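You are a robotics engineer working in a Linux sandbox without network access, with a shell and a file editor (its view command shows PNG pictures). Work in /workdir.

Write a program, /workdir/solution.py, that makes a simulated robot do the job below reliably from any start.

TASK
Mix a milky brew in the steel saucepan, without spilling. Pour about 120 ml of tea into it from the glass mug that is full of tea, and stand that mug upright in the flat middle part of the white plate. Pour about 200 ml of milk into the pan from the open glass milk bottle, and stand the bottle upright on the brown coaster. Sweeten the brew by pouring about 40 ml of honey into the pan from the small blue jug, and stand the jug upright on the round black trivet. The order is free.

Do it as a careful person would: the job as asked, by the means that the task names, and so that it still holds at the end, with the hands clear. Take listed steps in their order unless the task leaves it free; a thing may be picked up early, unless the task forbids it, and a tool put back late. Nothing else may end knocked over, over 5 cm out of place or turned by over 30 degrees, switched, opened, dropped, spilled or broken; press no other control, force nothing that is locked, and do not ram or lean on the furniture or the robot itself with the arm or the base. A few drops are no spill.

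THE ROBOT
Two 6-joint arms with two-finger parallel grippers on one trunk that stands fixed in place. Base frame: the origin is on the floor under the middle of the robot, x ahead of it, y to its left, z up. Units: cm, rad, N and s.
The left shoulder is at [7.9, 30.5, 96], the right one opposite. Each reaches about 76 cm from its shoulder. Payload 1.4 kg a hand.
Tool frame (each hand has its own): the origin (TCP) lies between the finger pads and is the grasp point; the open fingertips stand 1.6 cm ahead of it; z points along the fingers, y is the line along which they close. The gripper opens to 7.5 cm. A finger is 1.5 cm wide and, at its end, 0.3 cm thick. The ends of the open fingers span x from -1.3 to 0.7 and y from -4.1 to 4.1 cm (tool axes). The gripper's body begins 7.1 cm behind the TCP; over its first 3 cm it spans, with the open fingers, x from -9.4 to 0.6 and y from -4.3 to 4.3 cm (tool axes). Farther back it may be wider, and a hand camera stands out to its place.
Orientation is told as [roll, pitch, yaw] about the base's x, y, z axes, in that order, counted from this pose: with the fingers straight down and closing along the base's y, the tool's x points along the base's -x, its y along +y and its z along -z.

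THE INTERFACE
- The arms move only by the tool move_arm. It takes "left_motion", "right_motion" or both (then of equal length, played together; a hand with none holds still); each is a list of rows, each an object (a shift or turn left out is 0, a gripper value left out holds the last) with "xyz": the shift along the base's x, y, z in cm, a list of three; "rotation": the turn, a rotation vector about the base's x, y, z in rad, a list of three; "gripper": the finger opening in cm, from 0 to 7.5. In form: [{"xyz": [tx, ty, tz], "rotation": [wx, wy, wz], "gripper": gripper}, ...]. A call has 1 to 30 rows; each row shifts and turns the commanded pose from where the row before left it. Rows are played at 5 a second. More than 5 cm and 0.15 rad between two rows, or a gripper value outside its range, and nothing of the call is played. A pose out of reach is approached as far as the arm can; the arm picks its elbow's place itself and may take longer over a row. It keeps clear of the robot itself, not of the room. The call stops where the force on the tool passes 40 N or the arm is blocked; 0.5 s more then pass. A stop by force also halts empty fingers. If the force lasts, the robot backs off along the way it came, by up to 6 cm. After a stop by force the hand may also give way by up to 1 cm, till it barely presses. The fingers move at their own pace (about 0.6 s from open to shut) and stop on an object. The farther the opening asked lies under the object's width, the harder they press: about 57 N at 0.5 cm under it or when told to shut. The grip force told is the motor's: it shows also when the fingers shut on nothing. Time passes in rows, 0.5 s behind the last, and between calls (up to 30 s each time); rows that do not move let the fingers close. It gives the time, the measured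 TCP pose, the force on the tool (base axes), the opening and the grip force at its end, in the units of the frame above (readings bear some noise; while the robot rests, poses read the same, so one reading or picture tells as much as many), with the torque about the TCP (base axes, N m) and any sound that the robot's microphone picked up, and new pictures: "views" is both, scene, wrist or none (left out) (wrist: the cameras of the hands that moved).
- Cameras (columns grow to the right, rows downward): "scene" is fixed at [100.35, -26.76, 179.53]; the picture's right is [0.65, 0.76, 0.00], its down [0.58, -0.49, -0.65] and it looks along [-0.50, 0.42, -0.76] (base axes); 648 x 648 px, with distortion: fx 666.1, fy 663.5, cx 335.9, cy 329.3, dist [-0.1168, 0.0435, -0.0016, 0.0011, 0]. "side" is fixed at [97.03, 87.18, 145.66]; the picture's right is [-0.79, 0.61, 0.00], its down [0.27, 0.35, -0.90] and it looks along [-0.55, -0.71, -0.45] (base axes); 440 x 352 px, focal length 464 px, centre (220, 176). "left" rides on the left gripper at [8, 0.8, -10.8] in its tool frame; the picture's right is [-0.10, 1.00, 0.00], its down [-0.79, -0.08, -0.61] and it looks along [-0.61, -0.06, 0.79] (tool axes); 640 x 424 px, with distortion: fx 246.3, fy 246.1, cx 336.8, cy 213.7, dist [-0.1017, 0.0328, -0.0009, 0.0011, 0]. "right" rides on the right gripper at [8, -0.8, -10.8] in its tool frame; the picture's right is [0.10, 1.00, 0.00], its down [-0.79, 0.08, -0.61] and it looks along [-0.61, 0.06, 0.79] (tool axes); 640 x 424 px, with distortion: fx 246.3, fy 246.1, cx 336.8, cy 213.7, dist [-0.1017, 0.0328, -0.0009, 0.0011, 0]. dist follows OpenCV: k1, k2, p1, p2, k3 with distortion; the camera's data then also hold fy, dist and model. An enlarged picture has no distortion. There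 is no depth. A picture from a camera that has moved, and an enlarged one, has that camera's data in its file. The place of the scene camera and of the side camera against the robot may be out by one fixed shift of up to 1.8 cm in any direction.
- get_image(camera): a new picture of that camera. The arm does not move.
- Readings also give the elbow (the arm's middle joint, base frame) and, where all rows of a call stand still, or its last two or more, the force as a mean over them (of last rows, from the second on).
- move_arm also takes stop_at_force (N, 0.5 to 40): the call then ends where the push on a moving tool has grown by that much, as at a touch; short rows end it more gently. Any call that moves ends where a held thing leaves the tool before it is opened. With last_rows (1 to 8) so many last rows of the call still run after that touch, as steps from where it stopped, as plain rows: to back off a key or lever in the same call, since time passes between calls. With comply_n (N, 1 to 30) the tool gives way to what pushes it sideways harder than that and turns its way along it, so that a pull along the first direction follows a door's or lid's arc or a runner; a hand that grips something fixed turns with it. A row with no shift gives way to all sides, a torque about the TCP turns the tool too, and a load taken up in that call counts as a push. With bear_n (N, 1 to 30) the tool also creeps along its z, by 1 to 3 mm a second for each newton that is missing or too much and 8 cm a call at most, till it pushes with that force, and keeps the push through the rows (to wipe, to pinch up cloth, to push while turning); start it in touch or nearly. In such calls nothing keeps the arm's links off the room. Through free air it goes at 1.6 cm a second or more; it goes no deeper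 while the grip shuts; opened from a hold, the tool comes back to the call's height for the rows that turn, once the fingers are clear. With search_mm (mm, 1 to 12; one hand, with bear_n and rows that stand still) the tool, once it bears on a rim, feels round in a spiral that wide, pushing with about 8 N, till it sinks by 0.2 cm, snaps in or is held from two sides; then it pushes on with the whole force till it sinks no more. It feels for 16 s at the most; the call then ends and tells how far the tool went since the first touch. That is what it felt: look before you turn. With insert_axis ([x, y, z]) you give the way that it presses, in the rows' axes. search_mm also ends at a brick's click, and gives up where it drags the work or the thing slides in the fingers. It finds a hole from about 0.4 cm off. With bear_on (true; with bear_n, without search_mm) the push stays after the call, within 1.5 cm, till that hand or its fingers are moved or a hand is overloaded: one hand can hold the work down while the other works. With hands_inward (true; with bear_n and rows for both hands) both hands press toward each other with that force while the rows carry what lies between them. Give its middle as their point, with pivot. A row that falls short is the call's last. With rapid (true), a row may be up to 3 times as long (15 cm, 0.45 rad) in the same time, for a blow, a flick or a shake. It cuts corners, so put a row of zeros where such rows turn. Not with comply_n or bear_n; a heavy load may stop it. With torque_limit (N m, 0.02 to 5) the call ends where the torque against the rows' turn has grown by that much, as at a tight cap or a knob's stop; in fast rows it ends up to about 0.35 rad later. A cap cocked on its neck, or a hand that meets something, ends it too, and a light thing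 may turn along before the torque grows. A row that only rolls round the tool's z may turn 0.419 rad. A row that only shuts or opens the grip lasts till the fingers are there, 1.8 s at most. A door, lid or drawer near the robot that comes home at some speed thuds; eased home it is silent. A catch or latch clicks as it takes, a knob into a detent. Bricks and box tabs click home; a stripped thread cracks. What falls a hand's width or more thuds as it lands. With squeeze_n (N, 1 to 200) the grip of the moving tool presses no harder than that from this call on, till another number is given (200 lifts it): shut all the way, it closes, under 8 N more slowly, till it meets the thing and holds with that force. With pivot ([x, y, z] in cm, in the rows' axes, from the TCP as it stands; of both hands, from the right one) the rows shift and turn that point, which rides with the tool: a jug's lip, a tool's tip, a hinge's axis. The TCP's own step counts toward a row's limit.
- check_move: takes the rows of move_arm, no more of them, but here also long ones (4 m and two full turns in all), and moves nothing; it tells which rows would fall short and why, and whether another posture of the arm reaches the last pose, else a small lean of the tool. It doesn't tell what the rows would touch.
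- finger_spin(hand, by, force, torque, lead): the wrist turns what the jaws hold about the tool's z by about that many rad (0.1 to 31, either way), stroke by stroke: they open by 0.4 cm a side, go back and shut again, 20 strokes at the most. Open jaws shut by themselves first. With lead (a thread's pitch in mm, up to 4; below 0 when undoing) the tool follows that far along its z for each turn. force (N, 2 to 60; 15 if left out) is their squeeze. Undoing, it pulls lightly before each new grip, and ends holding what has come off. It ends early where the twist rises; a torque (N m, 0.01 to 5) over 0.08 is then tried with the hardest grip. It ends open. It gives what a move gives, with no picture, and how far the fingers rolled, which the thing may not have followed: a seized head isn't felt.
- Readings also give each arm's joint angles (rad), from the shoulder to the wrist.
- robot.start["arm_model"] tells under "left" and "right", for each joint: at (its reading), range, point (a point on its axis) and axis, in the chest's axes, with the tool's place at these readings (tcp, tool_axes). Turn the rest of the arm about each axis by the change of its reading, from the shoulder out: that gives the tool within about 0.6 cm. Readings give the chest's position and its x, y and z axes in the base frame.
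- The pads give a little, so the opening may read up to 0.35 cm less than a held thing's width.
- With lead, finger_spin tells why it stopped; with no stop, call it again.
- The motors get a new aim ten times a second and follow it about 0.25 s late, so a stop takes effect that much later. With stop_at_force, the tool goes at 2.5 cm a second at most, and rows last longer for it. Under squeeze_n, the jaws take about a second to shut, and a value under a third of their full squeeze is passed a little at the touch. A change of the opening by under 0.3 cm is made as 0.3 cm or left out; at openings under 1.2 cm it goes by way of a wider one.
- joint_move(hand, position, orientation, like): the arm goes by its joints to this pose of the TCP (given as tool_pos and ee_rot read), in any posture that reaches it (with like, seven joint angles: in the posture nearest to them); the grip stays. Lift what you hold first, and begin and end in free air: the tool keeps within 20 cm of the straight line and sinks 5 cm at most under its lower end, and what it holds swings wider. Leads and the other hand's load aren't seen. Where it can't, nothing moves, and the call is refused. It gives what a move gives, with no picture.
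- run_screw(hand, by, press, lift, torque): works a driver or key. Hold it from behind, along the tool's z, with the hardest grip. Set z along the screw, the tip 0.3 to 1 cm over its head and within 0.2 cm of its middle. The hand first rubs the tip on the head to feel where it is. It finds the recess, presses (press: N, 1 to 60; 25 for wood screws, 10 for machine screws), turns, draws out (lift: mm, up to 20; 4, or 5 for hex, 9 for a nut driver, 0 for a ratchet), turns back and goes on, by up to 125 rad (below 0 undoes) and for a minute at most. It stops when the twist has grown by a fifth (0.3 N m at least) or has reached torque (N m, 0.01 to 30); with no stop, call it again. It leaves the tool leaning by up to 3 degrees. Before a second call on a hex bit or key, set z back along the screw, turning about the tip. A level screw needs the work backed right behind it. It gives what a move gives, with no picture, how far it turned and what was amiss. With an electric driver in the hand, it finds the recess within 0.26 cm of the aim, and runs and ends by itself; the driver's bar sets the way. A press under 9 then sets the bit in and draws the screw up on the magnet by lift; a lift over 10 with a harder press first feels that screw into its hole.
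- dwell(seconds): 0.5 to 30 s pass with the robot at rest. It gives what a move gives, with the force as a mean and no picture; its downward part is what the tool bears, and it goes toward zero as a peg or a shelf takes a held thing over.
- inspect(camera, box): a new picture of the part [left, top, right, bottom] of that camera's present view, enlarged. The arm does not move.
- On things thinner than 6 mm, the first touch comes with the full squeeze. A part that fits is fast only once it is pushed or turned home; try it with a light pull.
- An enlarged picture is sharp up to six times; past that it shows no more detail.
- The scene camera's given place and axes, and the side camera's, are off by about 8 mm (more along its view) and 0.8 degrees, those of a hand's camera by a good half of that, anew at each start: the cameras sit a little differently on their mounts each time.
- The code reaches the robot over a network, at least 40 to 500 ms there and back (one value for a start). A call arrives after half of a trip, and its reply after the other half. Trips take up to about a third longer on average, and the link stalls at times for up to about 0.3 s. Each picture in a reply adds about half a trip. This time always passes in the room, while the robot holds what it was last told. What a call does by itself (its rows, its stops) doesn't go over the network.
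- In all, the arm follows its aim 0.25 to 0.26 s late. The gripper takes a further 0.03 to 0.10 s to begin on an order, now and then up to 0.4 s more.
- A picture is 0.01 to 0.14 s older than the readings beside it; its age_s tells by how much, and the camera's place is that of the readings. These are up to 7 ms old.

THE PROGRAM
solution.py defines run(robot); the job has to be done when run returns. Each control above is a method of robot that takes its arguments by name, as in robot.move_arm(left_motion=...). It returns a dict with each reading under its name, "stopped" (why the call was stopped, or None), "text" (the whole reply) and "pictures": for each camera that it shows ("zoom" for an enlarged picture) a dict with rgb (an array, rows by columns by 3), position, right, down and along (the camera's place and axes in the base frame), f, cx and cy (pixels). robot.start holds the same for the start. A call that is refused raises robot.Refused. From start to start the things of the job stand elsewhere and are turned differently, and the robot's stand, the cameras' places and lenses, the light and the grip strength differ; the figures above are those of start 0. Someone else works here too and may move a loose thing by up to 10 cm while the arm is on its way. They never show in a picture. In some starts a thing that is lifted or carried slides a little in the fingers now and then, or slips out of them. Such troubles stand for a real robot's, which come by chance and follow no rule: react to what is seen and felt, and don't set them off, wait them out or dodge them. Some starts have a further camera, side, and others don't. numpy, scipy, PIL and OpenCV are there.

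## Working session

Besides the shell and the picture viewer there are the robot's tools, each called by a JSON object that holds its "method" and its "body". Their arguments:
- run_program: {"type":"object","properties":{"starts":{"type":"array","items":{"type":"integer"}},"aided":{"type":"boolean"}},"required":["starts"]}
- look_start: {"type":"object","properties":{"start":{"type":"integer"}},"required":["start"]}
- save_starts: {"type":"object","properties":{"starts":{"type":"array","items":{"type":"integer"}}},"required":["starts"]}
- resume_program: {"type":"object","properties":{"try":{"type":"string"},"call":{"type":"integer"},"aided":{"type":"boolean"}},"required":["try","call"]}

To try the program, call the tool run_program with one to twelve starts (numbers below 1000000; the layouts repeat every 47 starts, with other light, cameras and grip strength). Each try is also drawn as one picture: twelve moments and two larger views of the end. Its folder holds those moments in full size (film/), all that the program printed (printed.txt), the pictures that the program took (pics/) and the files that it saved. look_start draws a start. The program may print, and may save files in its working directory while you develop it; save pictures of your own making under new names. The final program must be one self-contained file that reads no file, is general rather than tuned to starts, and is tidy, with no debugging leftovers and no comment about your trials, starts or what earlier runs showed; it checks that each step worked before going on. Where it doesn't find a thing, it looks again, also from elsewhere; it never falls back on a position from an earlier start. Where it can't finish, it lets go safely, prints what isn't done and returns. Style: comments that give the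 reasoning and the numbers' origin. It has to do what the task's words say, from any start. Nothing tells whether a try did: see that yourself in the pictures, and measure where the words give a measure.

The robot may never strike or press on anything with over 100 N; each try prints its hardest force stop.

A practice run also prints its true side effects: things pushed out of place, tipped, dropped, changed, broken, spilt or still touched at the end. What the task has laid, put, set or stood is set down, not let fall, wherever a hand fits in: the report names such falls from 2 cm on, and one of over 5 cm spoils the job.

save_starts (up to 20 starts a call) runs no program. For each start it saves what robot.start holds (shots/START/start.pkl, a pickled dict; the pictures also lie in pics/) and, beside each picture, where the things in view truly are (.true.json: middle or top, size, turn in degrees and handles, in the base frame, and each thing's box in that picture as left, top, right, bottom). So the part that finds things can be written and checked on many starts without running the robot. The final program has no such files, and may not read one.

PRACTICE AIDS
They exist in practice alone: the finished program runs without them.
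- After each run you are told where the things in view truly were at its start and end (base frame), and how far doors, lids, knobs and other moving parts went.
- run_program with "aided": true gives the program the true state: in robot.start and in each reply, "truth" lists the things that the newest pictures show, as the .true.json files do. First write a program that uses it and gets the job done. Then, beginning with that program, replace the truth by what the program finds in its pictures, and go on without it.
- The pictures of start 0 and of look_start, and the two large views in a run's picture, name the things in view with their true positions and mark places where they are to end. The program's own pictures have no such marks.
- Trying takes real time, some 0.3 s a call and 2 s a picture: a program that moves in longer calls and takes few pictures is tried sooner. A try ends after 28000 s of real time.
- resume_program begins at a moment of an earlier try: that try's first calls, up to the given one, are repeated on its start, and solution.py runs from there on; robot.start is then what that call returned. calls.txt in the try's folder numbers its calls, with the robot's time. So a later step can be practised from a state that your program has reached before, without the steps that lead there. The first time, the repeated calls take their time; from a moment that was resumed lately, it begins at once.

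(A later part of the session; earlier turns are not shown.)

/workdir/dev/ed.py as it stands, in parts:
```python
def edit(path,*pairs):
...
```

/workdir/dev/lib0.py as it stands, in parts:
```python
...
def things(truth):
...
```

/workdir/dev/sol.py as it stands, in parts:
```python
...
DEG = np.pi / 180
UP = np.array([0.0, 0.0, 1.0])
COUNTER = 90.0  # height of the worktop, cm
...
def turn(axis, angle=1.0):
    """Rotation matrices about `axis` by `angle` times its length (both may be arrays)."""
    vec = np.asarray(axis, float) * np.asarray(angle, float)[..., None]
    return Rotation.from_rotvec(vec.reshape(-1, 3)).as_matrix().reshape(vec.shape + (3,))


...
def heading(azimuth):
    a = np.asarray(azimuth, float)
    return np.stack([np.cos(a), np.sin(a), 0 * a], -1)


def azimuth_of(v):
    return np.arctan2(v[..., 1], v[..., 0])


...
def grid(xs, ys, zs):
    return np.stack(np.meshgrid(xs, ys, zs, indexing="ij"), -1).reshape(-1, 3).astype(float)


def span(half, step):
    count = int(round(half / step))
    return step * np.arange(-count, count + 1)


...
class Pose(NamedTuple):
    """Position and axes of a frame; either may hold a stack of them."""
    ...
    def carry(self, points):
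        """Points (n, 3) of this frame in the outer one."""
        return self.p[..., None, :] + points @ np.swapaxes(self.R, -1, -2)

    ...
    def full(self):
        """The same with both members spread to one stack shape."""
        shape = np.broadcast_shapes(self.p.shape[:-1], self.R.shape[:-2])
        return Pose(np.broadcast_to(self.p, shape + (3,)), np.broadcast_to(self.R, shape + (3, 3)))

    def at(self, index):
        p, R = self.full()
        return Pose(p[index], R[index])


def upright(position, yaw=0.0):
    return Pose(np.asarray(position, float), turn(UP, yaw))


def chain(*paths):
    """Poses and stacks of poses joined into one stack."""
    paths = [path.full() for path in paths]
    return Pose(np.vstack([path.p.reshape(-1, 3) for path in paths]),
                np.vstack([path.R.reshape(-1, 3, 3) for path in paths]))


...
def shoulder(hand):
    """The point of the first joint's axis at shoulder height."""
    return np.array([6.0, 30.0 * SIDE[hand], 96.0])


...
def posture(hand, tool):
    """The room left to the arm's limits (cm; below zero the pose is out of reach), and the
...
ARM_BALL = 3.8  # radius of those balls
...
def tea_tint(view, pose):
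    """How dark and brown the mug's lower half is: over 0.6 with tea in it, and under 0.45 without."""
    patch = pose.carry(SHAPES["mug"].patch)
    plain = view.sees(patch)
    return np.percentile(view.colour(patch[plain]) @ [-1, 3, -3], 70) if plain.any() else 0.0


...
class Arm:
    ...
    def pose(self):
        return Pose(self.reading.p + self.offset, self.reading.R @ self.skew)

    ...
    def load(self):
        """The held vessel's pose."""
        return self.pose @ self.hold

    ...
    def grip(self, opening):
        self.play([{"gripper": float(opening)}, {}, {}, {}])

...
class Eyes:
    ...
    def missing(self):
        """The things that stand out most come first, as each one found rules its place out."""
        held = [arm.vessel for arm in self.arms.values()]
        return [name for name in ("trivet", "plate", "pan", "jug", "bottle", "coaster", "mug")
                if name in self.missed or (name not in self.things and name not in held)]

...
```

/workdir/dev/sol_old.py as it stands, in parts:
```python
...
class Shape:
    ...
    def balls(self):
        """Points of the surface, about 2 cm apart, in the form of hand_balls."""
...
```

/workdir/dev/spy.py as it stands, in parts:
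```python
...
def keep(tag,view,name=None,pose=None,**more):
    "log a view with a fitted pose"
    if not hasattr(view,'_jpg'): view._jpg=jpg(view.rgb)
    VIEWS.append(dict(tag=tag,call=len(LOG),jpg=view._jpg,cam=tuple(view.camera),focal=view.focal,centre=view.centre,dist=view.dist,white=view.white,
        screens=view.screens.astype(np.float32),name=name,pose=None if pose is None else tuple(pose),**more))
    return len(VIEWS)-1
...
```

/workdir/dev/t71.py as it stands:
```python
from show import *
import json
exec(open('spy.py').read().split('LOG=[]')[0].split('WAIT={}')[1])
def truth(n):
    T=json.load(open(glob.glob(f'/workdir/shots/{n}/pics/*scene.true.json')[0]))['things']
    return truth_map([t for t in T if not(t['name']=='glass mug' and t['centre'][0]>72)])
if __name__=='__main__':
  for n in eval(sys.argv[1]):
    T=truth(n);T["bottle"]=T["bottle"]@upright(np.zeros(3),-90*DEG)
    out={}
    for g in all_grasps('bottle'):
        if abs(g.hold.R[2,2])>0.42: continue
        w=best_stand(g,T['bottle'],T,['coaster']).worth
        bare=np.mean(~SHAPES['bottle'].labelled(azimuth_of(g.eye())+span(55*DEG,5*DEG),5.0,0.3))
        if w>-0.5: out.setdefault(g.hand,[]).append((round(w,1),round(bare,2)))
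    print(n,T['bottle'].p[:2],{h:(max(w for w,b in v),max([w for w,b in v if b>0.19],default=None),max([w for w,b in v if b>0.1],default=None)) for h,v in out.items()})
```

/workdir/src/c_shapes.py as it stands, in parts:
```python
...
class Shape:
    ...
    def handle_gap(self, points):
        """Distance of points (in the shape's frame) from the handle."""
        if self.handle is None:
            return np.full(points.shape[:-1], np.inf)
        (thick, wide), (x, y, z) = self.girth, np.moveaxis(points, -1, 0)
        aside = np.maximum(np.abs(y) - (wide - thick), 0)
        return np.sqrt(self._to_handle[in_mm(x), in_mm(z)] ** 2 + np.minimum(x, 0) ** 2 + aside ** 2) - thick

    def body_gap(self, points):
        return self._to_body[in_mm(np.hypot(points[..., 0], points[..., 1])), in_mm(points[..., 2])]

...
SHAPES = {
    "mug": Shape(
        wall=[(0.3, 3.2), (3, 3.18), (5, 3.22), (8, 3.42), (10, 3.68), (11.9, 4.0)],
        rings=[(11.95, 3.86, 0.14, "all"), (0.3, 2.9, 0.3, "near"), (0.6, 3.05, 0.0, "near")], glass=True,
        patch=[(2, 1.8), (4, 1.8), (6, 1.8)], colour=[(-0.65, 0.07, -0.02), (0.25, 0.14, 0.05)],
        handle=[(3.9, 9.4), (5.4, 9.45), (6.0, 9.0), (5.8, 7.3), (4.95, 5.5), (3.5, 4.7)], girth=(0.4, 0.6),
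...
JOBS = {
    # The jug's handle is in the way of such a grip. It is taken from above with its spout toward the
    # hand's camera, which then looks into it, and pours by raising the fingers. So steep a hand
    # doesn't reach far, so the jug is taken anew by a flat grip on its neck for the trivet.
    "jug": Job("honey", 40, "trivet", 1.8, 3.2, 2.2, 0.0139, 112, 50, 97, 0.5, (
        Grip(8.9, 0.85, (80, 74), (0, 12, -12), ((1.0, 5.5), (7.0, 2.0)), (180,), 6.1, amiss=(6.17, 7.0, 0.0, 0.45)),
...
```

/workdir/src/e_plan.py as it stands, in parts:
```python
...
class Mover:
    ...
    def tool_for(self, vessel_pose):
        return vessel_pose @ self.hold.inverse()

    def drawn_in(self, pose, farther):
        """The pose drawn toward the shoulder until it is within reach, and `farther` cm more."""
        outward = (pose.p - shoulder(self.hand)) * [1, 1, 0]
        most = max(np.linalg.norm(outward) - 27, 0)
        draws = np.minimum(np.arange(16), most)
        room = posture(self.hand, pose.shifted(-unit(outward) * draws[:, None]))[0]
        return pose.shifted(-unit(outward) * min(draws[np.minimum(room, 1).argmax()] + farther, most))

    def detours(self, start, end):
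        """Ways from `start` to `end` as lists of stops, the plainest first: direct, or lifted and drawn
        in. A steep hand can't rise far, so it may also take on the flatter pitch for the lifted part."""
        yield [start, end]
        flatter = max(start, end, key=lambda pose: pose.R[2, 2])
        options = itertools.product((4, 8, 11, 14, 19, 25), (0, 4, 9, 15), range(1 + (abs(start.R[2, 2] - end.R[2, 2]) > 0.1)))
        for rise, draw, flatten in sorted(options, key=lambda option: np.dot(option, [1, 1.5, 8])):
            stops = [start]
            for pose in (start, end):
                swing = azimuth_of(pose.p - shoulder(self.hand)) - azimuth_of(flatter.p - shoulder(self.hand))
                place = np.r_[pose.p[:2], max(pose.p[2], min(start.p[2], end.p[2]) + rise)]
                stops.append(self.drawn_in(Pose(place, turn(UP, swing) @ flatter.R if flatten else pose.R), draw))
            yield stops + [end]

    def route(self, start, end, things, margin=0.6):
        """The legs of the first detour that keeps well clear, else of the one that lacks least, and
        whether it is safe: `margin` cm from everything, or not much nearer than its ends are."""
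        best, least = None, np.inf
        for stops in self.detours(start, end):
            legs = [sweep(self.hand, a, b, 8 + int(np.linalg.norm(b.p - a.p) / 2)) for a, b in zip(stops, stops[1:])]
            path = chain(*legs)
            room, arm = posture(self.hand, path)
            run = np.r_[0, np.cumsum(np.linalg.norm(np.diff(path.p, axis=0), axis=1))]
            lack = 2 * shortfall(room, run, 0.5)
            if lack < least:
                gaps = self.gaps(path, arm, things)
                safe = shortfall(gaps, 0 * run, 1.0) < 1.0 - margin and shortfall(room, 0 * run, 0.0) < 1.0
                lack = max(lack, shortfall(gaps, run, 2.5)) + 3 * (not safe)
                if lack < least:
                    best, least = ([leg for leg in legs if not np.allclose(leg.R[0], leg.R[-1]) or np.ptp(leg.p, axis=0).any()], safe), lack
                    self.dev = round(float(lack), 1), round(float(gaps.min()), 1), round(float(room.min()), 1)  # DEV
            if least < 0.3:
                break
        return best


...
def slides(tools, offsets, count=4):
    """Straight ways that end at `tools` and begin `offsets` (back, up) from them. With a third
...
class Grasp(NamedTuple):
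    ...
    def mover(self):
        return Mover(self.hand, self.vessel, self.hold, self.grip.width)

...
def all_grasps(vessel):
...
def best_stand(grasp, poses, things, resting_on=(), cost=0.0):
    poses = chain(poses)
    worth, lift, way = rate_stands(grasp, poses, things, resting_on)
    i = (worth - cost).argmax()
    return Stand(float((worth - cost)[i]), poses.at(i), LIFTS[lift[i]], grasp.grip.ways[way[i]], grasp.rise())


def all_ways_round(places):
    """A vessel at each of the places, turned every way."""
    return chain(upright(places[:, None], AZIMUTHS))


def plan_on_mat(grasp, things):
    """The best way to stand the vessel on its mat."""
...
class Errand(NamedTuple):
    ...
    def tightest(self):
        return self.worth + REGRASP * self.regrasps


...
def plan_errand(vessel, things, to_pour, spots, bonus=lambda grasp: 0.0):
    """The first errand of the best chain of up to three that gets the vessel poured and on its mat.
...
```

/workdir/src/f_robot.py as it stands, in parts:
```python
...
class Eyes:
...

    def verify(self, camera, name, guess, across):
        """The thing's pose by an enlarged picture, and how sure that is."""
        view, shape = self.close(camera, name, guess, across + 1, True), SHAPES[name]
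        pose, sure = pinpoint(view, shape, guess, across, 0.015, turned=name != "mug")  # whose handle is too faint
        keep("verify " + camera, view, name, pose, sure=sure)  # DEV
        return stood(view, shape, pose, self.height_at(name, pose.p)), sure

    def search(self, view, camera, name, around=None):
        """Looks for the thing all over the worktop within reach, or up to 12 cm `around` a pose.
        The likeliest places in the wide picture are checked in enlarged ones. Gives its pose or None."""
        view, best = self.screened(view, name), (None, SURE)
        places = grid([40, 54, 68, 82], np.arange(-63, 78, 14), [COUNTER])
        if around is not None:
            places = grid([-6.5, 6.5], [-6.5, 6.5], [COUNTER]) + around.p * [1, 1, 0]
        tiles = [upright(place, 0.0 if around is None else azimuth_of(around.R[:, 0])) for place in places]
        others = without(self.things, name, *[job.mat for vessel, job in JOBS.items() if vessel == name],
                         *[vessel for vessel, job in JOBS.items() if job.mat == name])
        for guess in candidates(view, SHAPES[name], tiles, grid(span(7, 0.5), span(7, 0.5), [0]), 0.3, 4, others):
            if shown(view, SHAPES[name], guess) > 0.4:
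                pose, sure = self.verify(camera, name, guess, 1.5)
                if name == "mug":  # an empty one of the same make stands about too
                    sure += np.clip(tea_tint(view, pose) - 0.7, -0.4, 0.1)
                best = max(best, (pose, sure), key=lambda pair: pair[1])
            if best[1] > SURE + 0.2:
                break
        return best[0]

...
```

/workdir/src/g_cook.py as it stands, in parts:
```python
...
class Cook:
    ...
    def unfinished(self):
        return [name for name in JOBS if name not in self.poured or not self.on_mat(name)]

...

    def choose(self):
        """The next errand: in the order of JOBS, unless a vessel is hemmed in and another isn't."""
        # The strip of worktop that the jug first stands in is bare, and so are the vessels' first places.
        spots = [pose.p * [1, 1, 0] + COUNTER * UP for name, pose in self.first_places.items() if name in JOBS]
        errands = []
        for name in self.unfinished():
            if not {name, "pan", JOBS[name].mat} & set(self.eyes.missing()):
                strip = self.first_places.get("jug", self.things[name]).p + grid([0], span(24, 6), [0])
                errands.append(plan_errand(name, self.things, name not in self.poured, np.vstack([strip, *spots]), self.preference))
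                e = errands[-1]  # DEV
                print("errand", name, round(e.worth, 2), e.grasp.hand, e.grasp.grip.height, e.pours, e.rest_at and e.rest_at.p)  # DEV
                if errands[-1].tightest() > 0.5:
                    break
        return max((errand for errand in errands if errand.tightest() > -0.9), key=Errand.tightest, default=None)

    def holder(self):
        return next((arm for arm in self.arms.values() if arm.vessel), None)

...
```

View /workdir/viz/m.png

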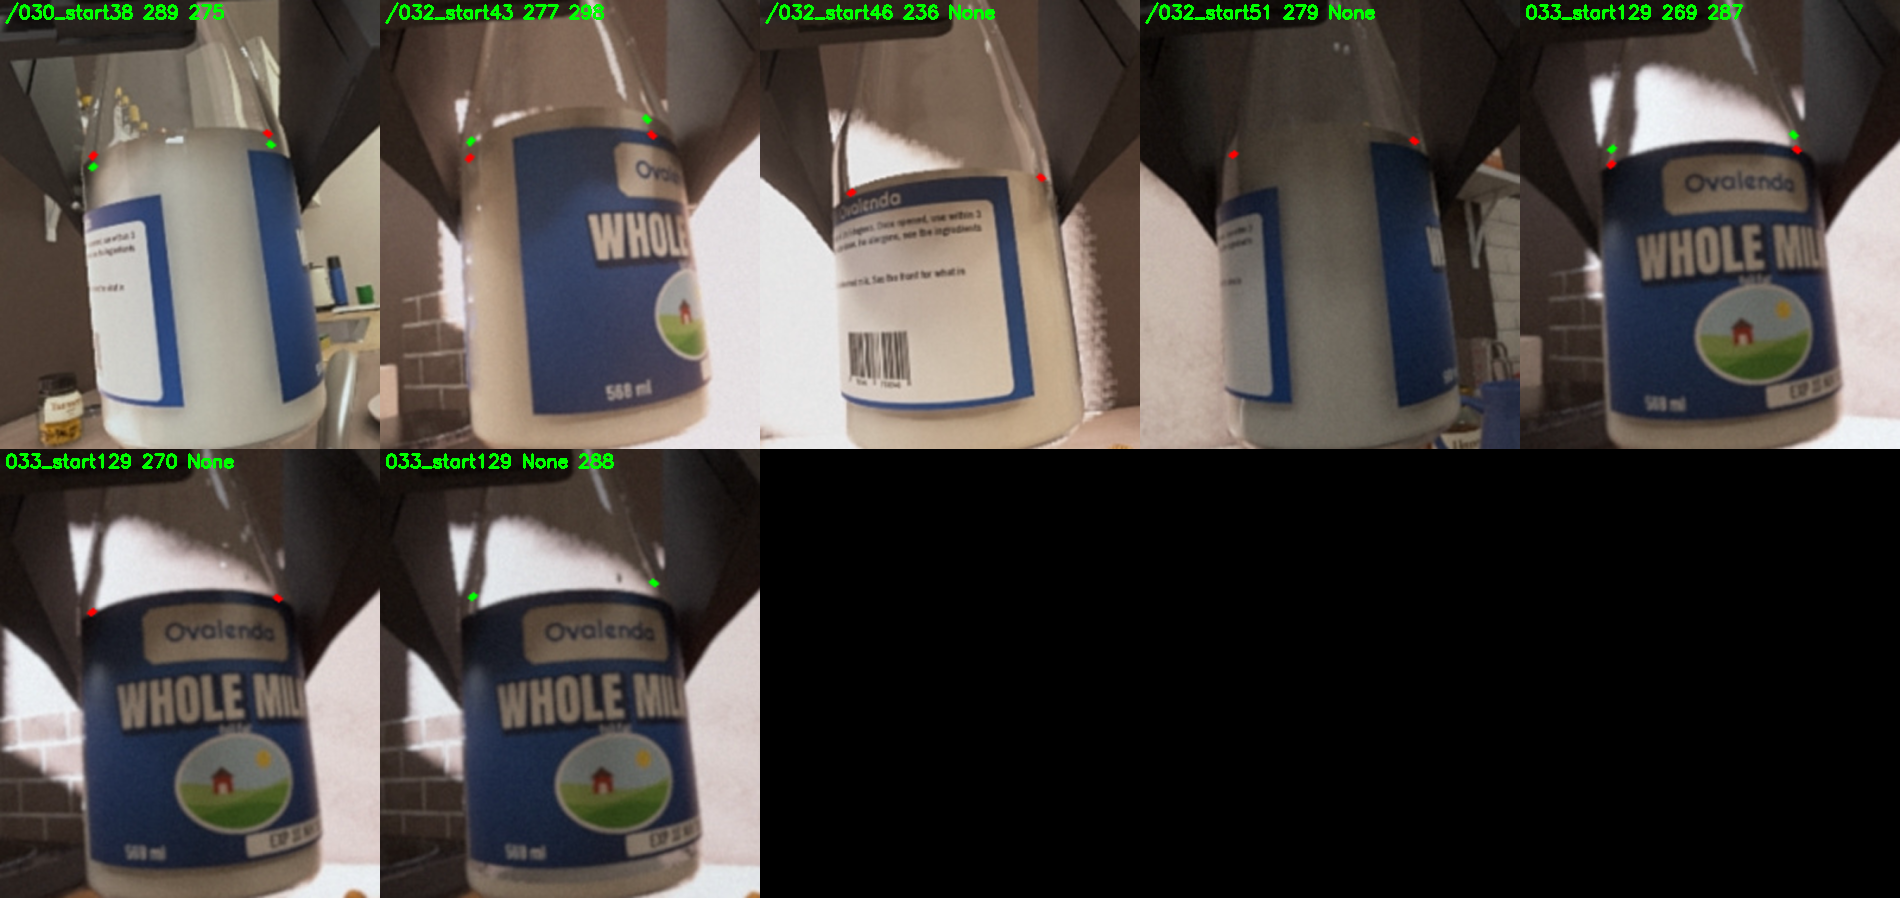

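```bash
cd /workdir/dev; export OMP_NUM_THREADS=1 OPENBLAS_NUM_THREADS=1; PYTHONPATH=. python3 - <<'EOF'
from ed import edit
edit('f_robot.py',('''                pose, sure = self.verify(camera, name, guess, 1.5)
                if name == "mug":  # an empty one of the same make stands about too
                    sure += np.clip(tea_tint(view, pose) - 0.7, -0.4, 0.1)
                best = max(best, (pose, sure), key=lambda pair: pair[1])
''','''                best = max(best, self.verify(camera, name, guess, 1.5, anew=True), key=lambda pair: pair[1])
'''),
('''    def verify(self, camera, name, guess, across):
        """The thing's pose by an enlarged picture, and how sure that is."""
''','''    def verify(self, camera, name, guess, across, anew=False):
        """The thing's pose by an enlarged picture, and how sure that is. A mug that is found `anew`
        has to show tea: an empty one of the same make stands about too."""
'''),
('''        keep("verify " + camera, view, name, pose, sure=sure)  # DEV
''','''        if anew and name == "mug":
            sure += np.clip(tea_tint(view, pose) - 0.7, -0.4, 0.1)
        keep("verify " + camera, view, name, pose, sure=sure)  # DEV
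'''))
EOF
./build.sh spy.py p11.py; timeout 560 python3 t22.py "range(1,47,2)" > /tmp/p1.txt 2>&1; cat /tmp/p0.txt /tmp/p1.txt | sed 's/np.float64//g' | sort -n
```

```text
0 jLp> 2.0 | jR 2.1 | mLp 1.6 | bLp 1.5  22s
1 jL> 1.1 | jLp> 1.1 | jR 1.1 | mRp 1.8 | bLp 1.5  30s
2 jR> 2.0 | jLp> 2.0 | jR 2.0 | mLp 1.6 0(0.7, 1.4, 2.8) | bLp 1.5  32s
3 jLp> 1.9 | jR 2.1 | mLp 1.6 | bLp 1.7  24s
4 mLp 1.6 | bLp 1.3 | jR> 0.5 | jLp> 0.8 | jL 0.8 1(5.4, 0.1, 1.8)  48s
5 jR> 2.0 | jLp> 2.0 | jR 2.0 | mLp 1.6 0(0.7, 1.4, 2.8) | bLp 1.5  33s
6 jR> 2.1 | jLp> 2.1 | jR 2.1 | mLp 1.6 | bLp 1.5  31s
7 jR> 2.0 | jLp> 2.0 | jR 2.0 | mLp 1.5 0(0.7, 1.4, 2.8) | bLp 1.5  31s
8 jRp> 2.0 | jR 2.2 | mRp 1.7 | bRp> 1.5 | bL 2.2  23s
9 jR> 1.6 | jLp> 1.6 | jR 1.6 | mLp 1.6 | bLp 1.5  30s
10 jR> 2.0 | jLp> 2.0 | jR 2.0 | mLp> 1.6 0(0.7, 1.4, 2.8) | mR 2.2 | bLp 1.5  34s
11 mLp 1.6 | jLp> 0.8 | jL 0.8 1(5.0, 0.5, 1.7) | bLp 1.5  30s
12 mLp 1.6 | bLp 1.4 | jLp> 0.3 | jR 0.3 1(5.1, 0.3, 1.3) 2(5.2, 0.1, 1.6)  38s
13 jR> 2.1 | jLp> 2.1 | jR 2.1 | mLp 1.6 | bLp 1.2  31s
14 jLp> 1.1 | jR 1.2 | mLp> 1.6 | mR 2.1 | bLp 1.3  25s
15 jR> 2.1 | jLp> 2.1 | jR 2.1 | mLp 1.6 | bLp 1.5  33s
16 jR> 2.1 | jLp> 2.1 | jR 2.1 | mLp 1.6 | bLp 1.5  32s
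17 jL> 2.0 | jRp> 2.0 | jR 2.1 | mRp 1.7 | bL> 1.5 | bRp 1.4  34s
18 jR> 1.1 | jLp> 1.1 | jR 1.2 | mLp 1.6 | bLp 1.3  34s
19 jR> 2.1 | jLp> 2.1 | jR 2.1 | mLp 1.6 | bLp 1.5  31s
20 jR> 2.0 | jLp> 2.0 | jR 2.0 | mLp 1.6 0(0.7, 1.4, 2.8) | bLp 1.5  32s
21 jLp> 2.0 | jR 2.1 | mLp 1.6 | bLp 1.1  23s
22 jR> 2.1 | jLp> 2.1 | jR 2.1 | mLp 1.6 | bLp 1.5  31s
23 jL> 2.0 | jLp> 2.0 | jR 2.0 | mRp 1.8 | bLp 1.5  28s
24 jR> 2.1 | jLp> 2.1 | jR 2.1 | mLp 1.6 | bLp 1.5  30s
25 jL> 2.0 | jRp> 2.0 | jR 2.2 | mRp 1.7 | bLp 1.0  30s
26 jLp> 2.0 | jR 2.1 | mLp 1.6 | bLp 1.5  23s
27 jR> 2.1 | jLp> 2.1 | jR 2.1 | mLp 1.6 | bLp 1.5  29s
28 jRp> 2.1 | jR 2.1 | mRp 1.7 | bRp 1.6  19s
29 jR> 2.0 | jLp> 2.0 | jR 2.0 | mLp> 1.6 0(0.7, 1.4, 2.8) | mR 2.2 | bLp 1.5  34s
30 jR> 1.6 | jLp> 1.6 | jR 1.6 | mLp 1.6 | bLp 1.5  29s
31 jR> 1.6 | jLp> 1.6 | jR 1.6 | mLp 1.6 | bLp 1.5  30s
32 jR> 2.0 | jLp> 2.0 | jR 2.0 | mLp> 1.6 0(0.7, 1.4, 2.8) | mR 2.2 | bLp 1.5  33s
33 jR> 1.6 | jLp> 1.6 | jR 1.6 | mLp 1.6 | bLp 1.5  30s
34 jR> 2.1 | jLp> 2.1 | jR 2.1 | mLp 1.6 | bLp 1.5  31s
35 mLp 1.6 | jR> 0.8 | jLp> 0.8 | jL 0.8 1(5.4, 0.1, 1.8) | bLp 1.5  42s
36 jLp> 2.0 | jR 2.1 1(0.8, 1.7, 2.3) | mLp> 1.6 0(0.7, 1.4, 2.8) | mR 2.2 | bLp 1.5  26s
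38 jR> 2.0 | jLp> 2.0 | jR 2.1 | mLp> 1.6 0(0.7, 1.4, 2.8) | mR 2.2 | bLp 1.5  35s
```

```bash
cd /workdir/dev; export OMP_NUM_THREADS=1 OPENBLAS_NUM_THREADS=1; pgrep -af t22; cat truthmap.py; tail -n 4 /tmp/p0.txt /tmp/p1.txt | sed 's/np.float64//g'; grep -n "anew" ../src/*.py | head
```

```text
NAMES={'glass mug':'mug','steel saucepan':'pan','glass milk bottle':'bottle','milk jug':'jug','white plate':'plate','coaster':'coaster','trivet':'trivet'}
def truth_map(truth):
    T={}
    for t in truth:
        n=NAMES.get(t['name'])
        if not n or n in T: continue
        c=np.array(t.get('centre',t.get('top')),float);y=np.radians(t['yaw'])
        c=c-heading(y)*{'mug':1.2,'pan':9.2,'jug':1.85}.get(n,0);c[2]=t['foot_top_z'][0] if 'foot_top_z' in t else 90
        T[n]=upright(c,y)
    return T
==> /tmp/p0.txt <==
40 jR> 2.1 | jLp> 2.1 | jR 2.1 | mLp 1.6 | bLp 1.5  33s
42 jLp> 2.0 | jR 2.0 | mRp 1.8 | bLp 1.4  20s
44 jLp> 0.6 | jR 0.6 | mLp 1.6 | bLp 1.4  23s
46 jL> 2.0 | jRp> 2.0 | jR 2.2 | mRp 1.7 | bL> 1.5 | bRp 1.5  35s

==> /tmp/p1.txt <==
29 jR> 2.0 | jLp> 2.0 | jR 2.0 | mLp> 1.6 0(0.7, 1.4, 2.8) | mR 2.2 | bLp 1.5  34s
31 jR> 1.6 | jLp> 1.6 | jR 1.6 | mLp 1.6 | bLp 1.5  30s
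33 jR> 1.6 | jLp> 1.6 | jR 1.6 | mLp 1.6 | bLp 1.5  30s
35 mLp 1.6 | jR> 0.8 | jLp> 0.8 | jL 0.8 1(5.4, 0.1, 1.8) | bLp 1.5  42s
../src/c_shapes.py:251:    # doesn't reach far, so the jug is taken anew by a flat grip on its neck for the trivet.
../src/f_robot.py:218:    def verify(self, camera, name, guess, across, anew=False):
../src/f_robot.py:219:        """The thing's pose by an enlarged picture, and how sure that is. A mug that is found `anew`
../src/f_robot.py:223:        if anew and name == "mug":
../src/f_robot.py:240:                best = max(best, self.verify(camera, name, guess, 1.5, anew=True), key=lambda pair: pair[1])
../src/g_cook.py:245:            raise Trouble(f"the {arm.vessel} has slid too far in the fingers, and is to be taken anew")
../src/g_cook.py:417:        something isn't found again, it is to go back. Empty hands draw off, and the map is made anew."""
```

```bash
cd /workdir/dev; export OMP_NUM_THREADS=1 OPENBLAS_NUM_THREADS=1; cat > t75.py <<'EOF'
from t71 import *
def parts(m,tools,T):
    room,arm=posture(m.hand,tools);out=[]
    for i in range(len(tools.p)):
        t=tools.at(i);best=(9,)
        for n,p in T.items():
            pts=t.carry(m.balls[:,:3])
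            for k,(P,r) in dict(arm=(arm[i],np.full(len(arm[i]),ARM_BALL)),hand=(pts,m.balls[:,3]),load=((t@m.hold).carry(m.load[:,:3]),m.load[:,3])).items():
                loc=(P-p.p)@p.R
                for w,g in(('body',SHAPES[n].body_gap(loc)-r),('handle',SHAPES[n].handle_gap(loc)-r)):
                    best=min(best,(round(float(g.min()),1),n,w,k,int(g.argmin())-len(g)))
        out.append((t.p.round(1).tolist(),round(float(-np.degrees(np.arcsin(t.R[2,2])))),round(float(room[i]),1),best))
    return out
G=[g for g in all_grasps('jug') if g.grip.height==8.4]
for n in eval(sys.argv[1]):
    T=truth(n);J=T.pop('jug');T['mug']=upright(T['plate'].p+[0,0,.8],np.pi)
    st,g=max(((plan_on_mat(g,T),g) for g in G),key=lambda x:x[0].worth)
    m=g.mover();goal=m.tool_for(st.pose);print(n,g.hand,st.worth,st.lift,st.way,st.pose.p,{k:p.p[:2] for k,p in T.items()})
    s0=best_stand(g,all_ways_round(J.p[None]),T);a=slides(m.tool_for(s0.pose),s0.lift).at(0)
    legs,safe=m.route(a,slides(goal,st.lift).at(0),T);print(m.dev,safe)
    for r in parts(m,chain(legs[-2].at(slice(-4,None)),legs[-1],slides(goal,st.lift)),T): print('  ',r)
EOF
python3 t75.py "[35,12]" | sed 's/np.float64//g'
```

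```text
35 left 0.7654143520787804 (4.0, 3.5) (7.0, 6.0) [72.04  8.22 91.8 ] {'mug': array([54., -6.]), 'pan': array([62. , 30.2]), 'plate': array([54., -6.]), 'bottle': array([67.1, 47.7]), 'coaster': array([44.9, 56.4]), 'trivet': array([75.,  7.])}
(5.0, 0.5, 1.7) False
   ([62.8, 13.0, 110.4], 26, 6.2, (0.5, 'pan', 'handle', 'load', -59))
   ([63.8, 12.0, 110.4], 26, 4.7, (0.6, 'pan', 'handle', 'load', -60))
   ([64.8, 11.0, 110.4], 26, 3.2, (0.5, 'pan', 'handle', 'load', -60))
   ([65.8, 10.0, 110.4], 26, 1.7, (1.0, 'pan', 'handle', 'load', -60))
   ([65.8, 10.0, 110.4], 26, 1.7, (1.0, 'pan', 'handle', 'load', -60))
   ([66.0, 10.0, 109.7], 26, 2.0, (0.8, 'pan', 'handle', 'load', -61))
   ([66.2, 9.9, 109.1], 26, 2.3, (0.8, 'pan', 'handle', 'load', -61))
   ([66.4, 9.8, 108.4], 26, 2.6, (0.7, 'pan', 'handle', 'load', -51))
   ([66.6, 9.8, 107.7], 26, 2.9, (0.5, 'pan', 'handle', 'load', -51))
   ([66.7, 9.7, 107.0], 26, 3.2, (0.7, 'pan', 'handle', 'load', -51))
   ([66.9, 9.6, 106.4], 26, 3.4, (1.0, 'pan', 'handle', 'load', -51))
   ([67.1, 9.6, 105.7], 26, 3.7, (0.8, 'pan', 'handle', 'load', -41))
   ([67.3, 9.5, 105.0], 26, 3.9, (0.9, 'pan', 'handle', 'load', -41))
   ([67.5, 9.5, 104.4], 26, 4.1, (1.2, 'pan', 'handle', 'load', -41))
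   ([67.7, 9.4, 103.7], 26, 4.3, (1.7, 'pan', 'handle', 'load', -41))
   ([67.7, 9.4, 103.7], 26, 4.3, (1.7, 'pan', 'handle', 'load', -41))
   ([69.0, 9.0, 102.5], 26, 3.3, (2.1, 'pan', 'handle', 'hand', -57))
   ([70.3, 8.7, 101.4], 26, 2.2, (1.2, 'trivet', 'body', 'load', -65))
   ([71.6, 8.4, 100.2], 26, 1.0, (-0.1, 'trivet', 'body', 'load', -65))
12 right 0.2951080575600768 (4.0, 3.5) (3.0, 7.0) [74.27  0.23 91.8 ] {'mug': array([ 54., -11.]), 'pan': array([62. , 25.2]), 'plate': array([ 54., -11.]), 'bottle': array([63. , 46.7]), 'coaster': array([51.7, 49.6]), 'trivet': array([75.,  2.])}
(5.1, 0.3, 1.3) False
   ([67.4, 2.1, 110.4], 10, 2.5, (1.4, 'mug', 'body', 'hand', -1))
   ([68.3, 0.9, 110.4], 10, 2.1, (1.0, 'mug', 'body', 'hand', -1))
   ([69.3, -0.4, 110.4], 10, 1.7, (0.7, 'mug', 'body', 'hand', -1))
   ([70.2, -1.7, 110.4], 10, 1.3, (0.6, 'mug', 'body', 'hand', -1))
   ([70.2, -1.7, 110.4], 10, 1.3, (0.6, 'mug', 'body', 'hand', -1))
   ([70.2, -1.7, 109.7], 10, 1.8, (0.3, 'mug', 'body', 'hand', -1))
   ([70.2, -1.7, 109.1], 10, 2.2, (0.3, 'mug', 'body', 'hand', -1))
   ([70.2, -1.7, 108.4], 10, 2.7, (0.3, 'mug', 'body', 'hand', -1))
   ([70.2, -1.7, 107.7], 10, 3.1, (0.4, 'mug', 'body', 'hand', -1))
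   ([70.2, -1.7, 107.0], 10, 3.5, (0.6, 'mug', 'body', 'hand', -1))
   ([70.2, -1.7, 106.4], 10, 3.9, (0.6, 'mug', 'body', 'hand', -1))
   ([70.2, -1.7, 105.7], 10, 4.2, (0.7, 'mug', 'body', 'hand', -1))
   ([70.2, -1.7, 105.0], 10, 4.6, (0.8, 'mug', 'body', 'hand', -1))
   ([70.2, -1.7, 104.4], 10, 5.0, (0.9, 'mug', 'body', 'hand', -1))
   ([70.2, -1.7, 103.7], 10, 5.3, (0.9, 'mug', 'body', 'hand', -1))
   ([70.2, -1.7, 103.7], 10, 5.3, (0.9, 'mug', 'body', 'hand', -1))
   ([71.4, -1.1, 102.5], 10, 4.0, (1.0, 'pan', 'handle', 'hand', -31))
   ([72.6, -0.5, 101.4], 10, 2.6, (0.6, 'pan', 'handle', 'hand', -31))
   ([73.8, 0.0, 100.2], 10, 1.1, (-0.1, 'trivet', 'body', 'load', -65))
```

```bash
cd /workdir/dev; export OMP_NUM_THREADS=1 OPENBLAS_NUM_THREADS=1; PYTHONPATH=. python3 - <<'EOF'
from ed import edit
edit('g_cook.py',('''    def choose(self):''','''    def holder(self):''','''    def plan(self, name, things):
        # The strip of worktop that the jug first stands in is bare, and so are the vessels' first places.
        spots = [pose.p * [1, 1, 0] + COUNTER * UP for name, pose in self.first_places.items() if name in JOBS]
        strip = self.first_places.get("jug", things[name]).p + grid([0], span(24, 6), [0])
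        return plan_errand(name, things, name not in self.poured, np.vstack([strip, *spots]), self.preference)

    def choose(self):
        """The next errand: in the order of JOBS, unless the first vessel is hemmed in, and would be
        less so with another one on its mat already."""
        names = [name for name in self.unfinished() if not {name, "pan", JOBS[name].mat} & set(self.eyes.missing())]
        options = []
        for name in names:
            errand = self.plan(name, self.things)
            worth = errand.tightest()
            if options:
                later = {**self.things, name: plan_on_mat(errand.grasp, self.things).pose}
                worth = min(worth, self.plan(names[0], later).tightest()) - 0.2
            print("errand", name, round(errand.worth, 2), round(worth, 2), errand.grasp.hand, errand.grasp.grip.height, errand.pours, errand.rest_at and errand.rest_at.p)  # DEV
            options.append((worth, errand))
            if worth > 0.5:
                break
        feasible = [option for option in options if option[1].tightest() > -0.9]
        return max(feasible, key=lambda option: option[0])[1] if feasible else None

'''))
edit('e_plan.py',('''        in. A steep hand can't rise far, so it may also take on the flatter pitch for the lifted part."""''','''    def route(''','''        in. A steep hand can't rise far, so for the lifted part it may also take on the flatter of the
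        two pitches, or raise its fingers by 14 degrees, which spills nothing."""
        yield [start, end]
        flatter = max(start, end, key=lambda pose: pose.R[2, 2])
        manners = ["plain"] + ["flatter"] * int(abs(start.R[2, 2] - end.R[2, 2]) > 0.1) + ["raised"]
        options = itertools.product((4, 8, 11, 14, 19, 25), (0, 4, 9, 15), range(len(manners)))
        for rise, draw, manner in sorted(options, key=lambda option: np.dot(option, [1, 1.5, 8])):
            stops = [start]
            for pose in (start, end):
                swing = azimuth_of(pose.p - shoulder(self.hand)) - azimuth_of(flatter.p - shoulder(self.hand))
                axes = {"plain": pose.R, "flatter": turn(UP, swing) @ flatter.R,
                        "raised": turn(heading(azimuth_of(pose.R[:, 2]) - np.pi / 2), 14 * DEG) @ pose.R}[manners[manner]]
                place = np.r_[pose.p[:2], max(pose.p[2], min(start.p[2], end.p[2]) + rise)]
                stops.append(self.drawn_in(Pose(place, axes), draw))
            yield stops + [end]

'''))
EOF
sed -n '/    def plan(self/,/def holder/p' ../src/g_cook.py | tail -8;  sed -n '/def detours/,/def route/p' ../src/e_plan.py | tail -5
sed -i 's/^    return T$/    T["bottle"]=T["bottle"]@upright(np.zeros(3),-np.pi\/2)\n    return T/' truthmap.py
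./build.sh spy.py p11.py; (python3 t22.py "[35,12,19,17]" > /tmp/p0.txt 2>&1 & python3 t22.py "[4,11,41,9]" > /tmp/p1.txt 2>&1; wait); cat /tmp/p0.txt /tmp/p1.txt | sed 's/np.float64//g'
```

```text
            print("errand", name, round(errand.worth, 2), round(worth, 2), errand.grasp.hand, errand.grasp.grip.height, errand.pours, errand.rest_at and errand.rest_at.p)  # DEV
            options.append((worth, errand))
            if worth > 0.5:
                break
        feasible = [option for option in options if option[1].tightest() > -0.9]
        return max(feasible, key=lambda option: option[0])[1] if feasible else None

    def holder(self):
                place = np.r_[pose.p[:2], max(pose.p[2], min(start.p[2], end.p[2]) + rise)]
                stops.append(self.drawn_in(Pose(place, axes), draw))
            yield stops + [end]

    def route(self, start, end, things, margin=0.6):
35 mLp 1.6 | jR> 0.8 | jLp> 0.8 | jL 0.8 | bL> 1.5 | bLp 1.5  51s
12 jLp> 0.3 | jR 0.3 | mLp 1.6 | bLp 1.4  66s
19 jR> 2.1 | jLp> 2.1 | jR 2.1 | mLp 1.6 | bL> 1.5 | bLp 1.5  35s
17 jL> 2.0 | jRp> 2.0 | jR 2.1 | mRp 1.7 | bL> 1.5 | bRp 1.5  33s
4 mLp 1.6 | jR> 0.5 | jLp> 0.8 | jL 0.8 | bLp 1.3  71s
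11 mLp 1.6 | jLp> 0.8 | jL 0.8 | bLp 1.5  38s
41 jR> 0.6 | jLp> 0.6 | jL 0.6 | mLp 1.6 | bLp 1.5  34s
9 jR> 1.6 | jLp> 1.6 | jR 1.6 | mLp 1.6 | bLp 1.5  30s
```

```bash
cd /workdir/dev; export OMP_NUM_THREADS=1 OPENBLAS_NUM_THREADS=1; PYTHONPATH=. python3 - <<'EOF'
from ed import edit
edit('e_plan.py',('''        two pitches, or raise its fingers by 14 degrees, which spills nothing."""''','''        two pitches, or raise its fingers by 14 degrees: that spills nothing from an upright vessel."""'''),
('''        manners = ["plain"] + ["flatter"] * int(abs(start.R[2, 2] - end.R[2, 2]) > 0.1) + ["raised"]
''','''        manners = ["plain"]
        if abs(start.R[2, 2] - end.R[2, 2]) > 0.1:
            manners.append("flatter")
        if self.vessel is None or (chain(start, end) @ self.hold).R[:, 2, 2].min() > np.cos(15 * DEG):
            manners.append("raised")
'''))
EOF
./build.sh spy.py p11.py; (python3 t22.py "[35]" > /tmp/p0.txt 2>&1 & python3 t22.py "[13]" > /tmp/p1.txt 2>&1; wait); cat /tmp/p0.txt /tmp/p1.txt | sed 's/np.float64//g'; python3 -m pyflakes sol.py 2>/dev/null | grep -v "say\|keep" | head
```

```text
35 mLp 1.6 | jR> 0.8 | jLp> 0.8 | jL 0.8 | bL> 1.5 | bLp 1.5  50s
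13 jR> 2.1 | jLp> 2.1 | jR 2.1 | mLp 1.6 | bLp 1.5  30s
```

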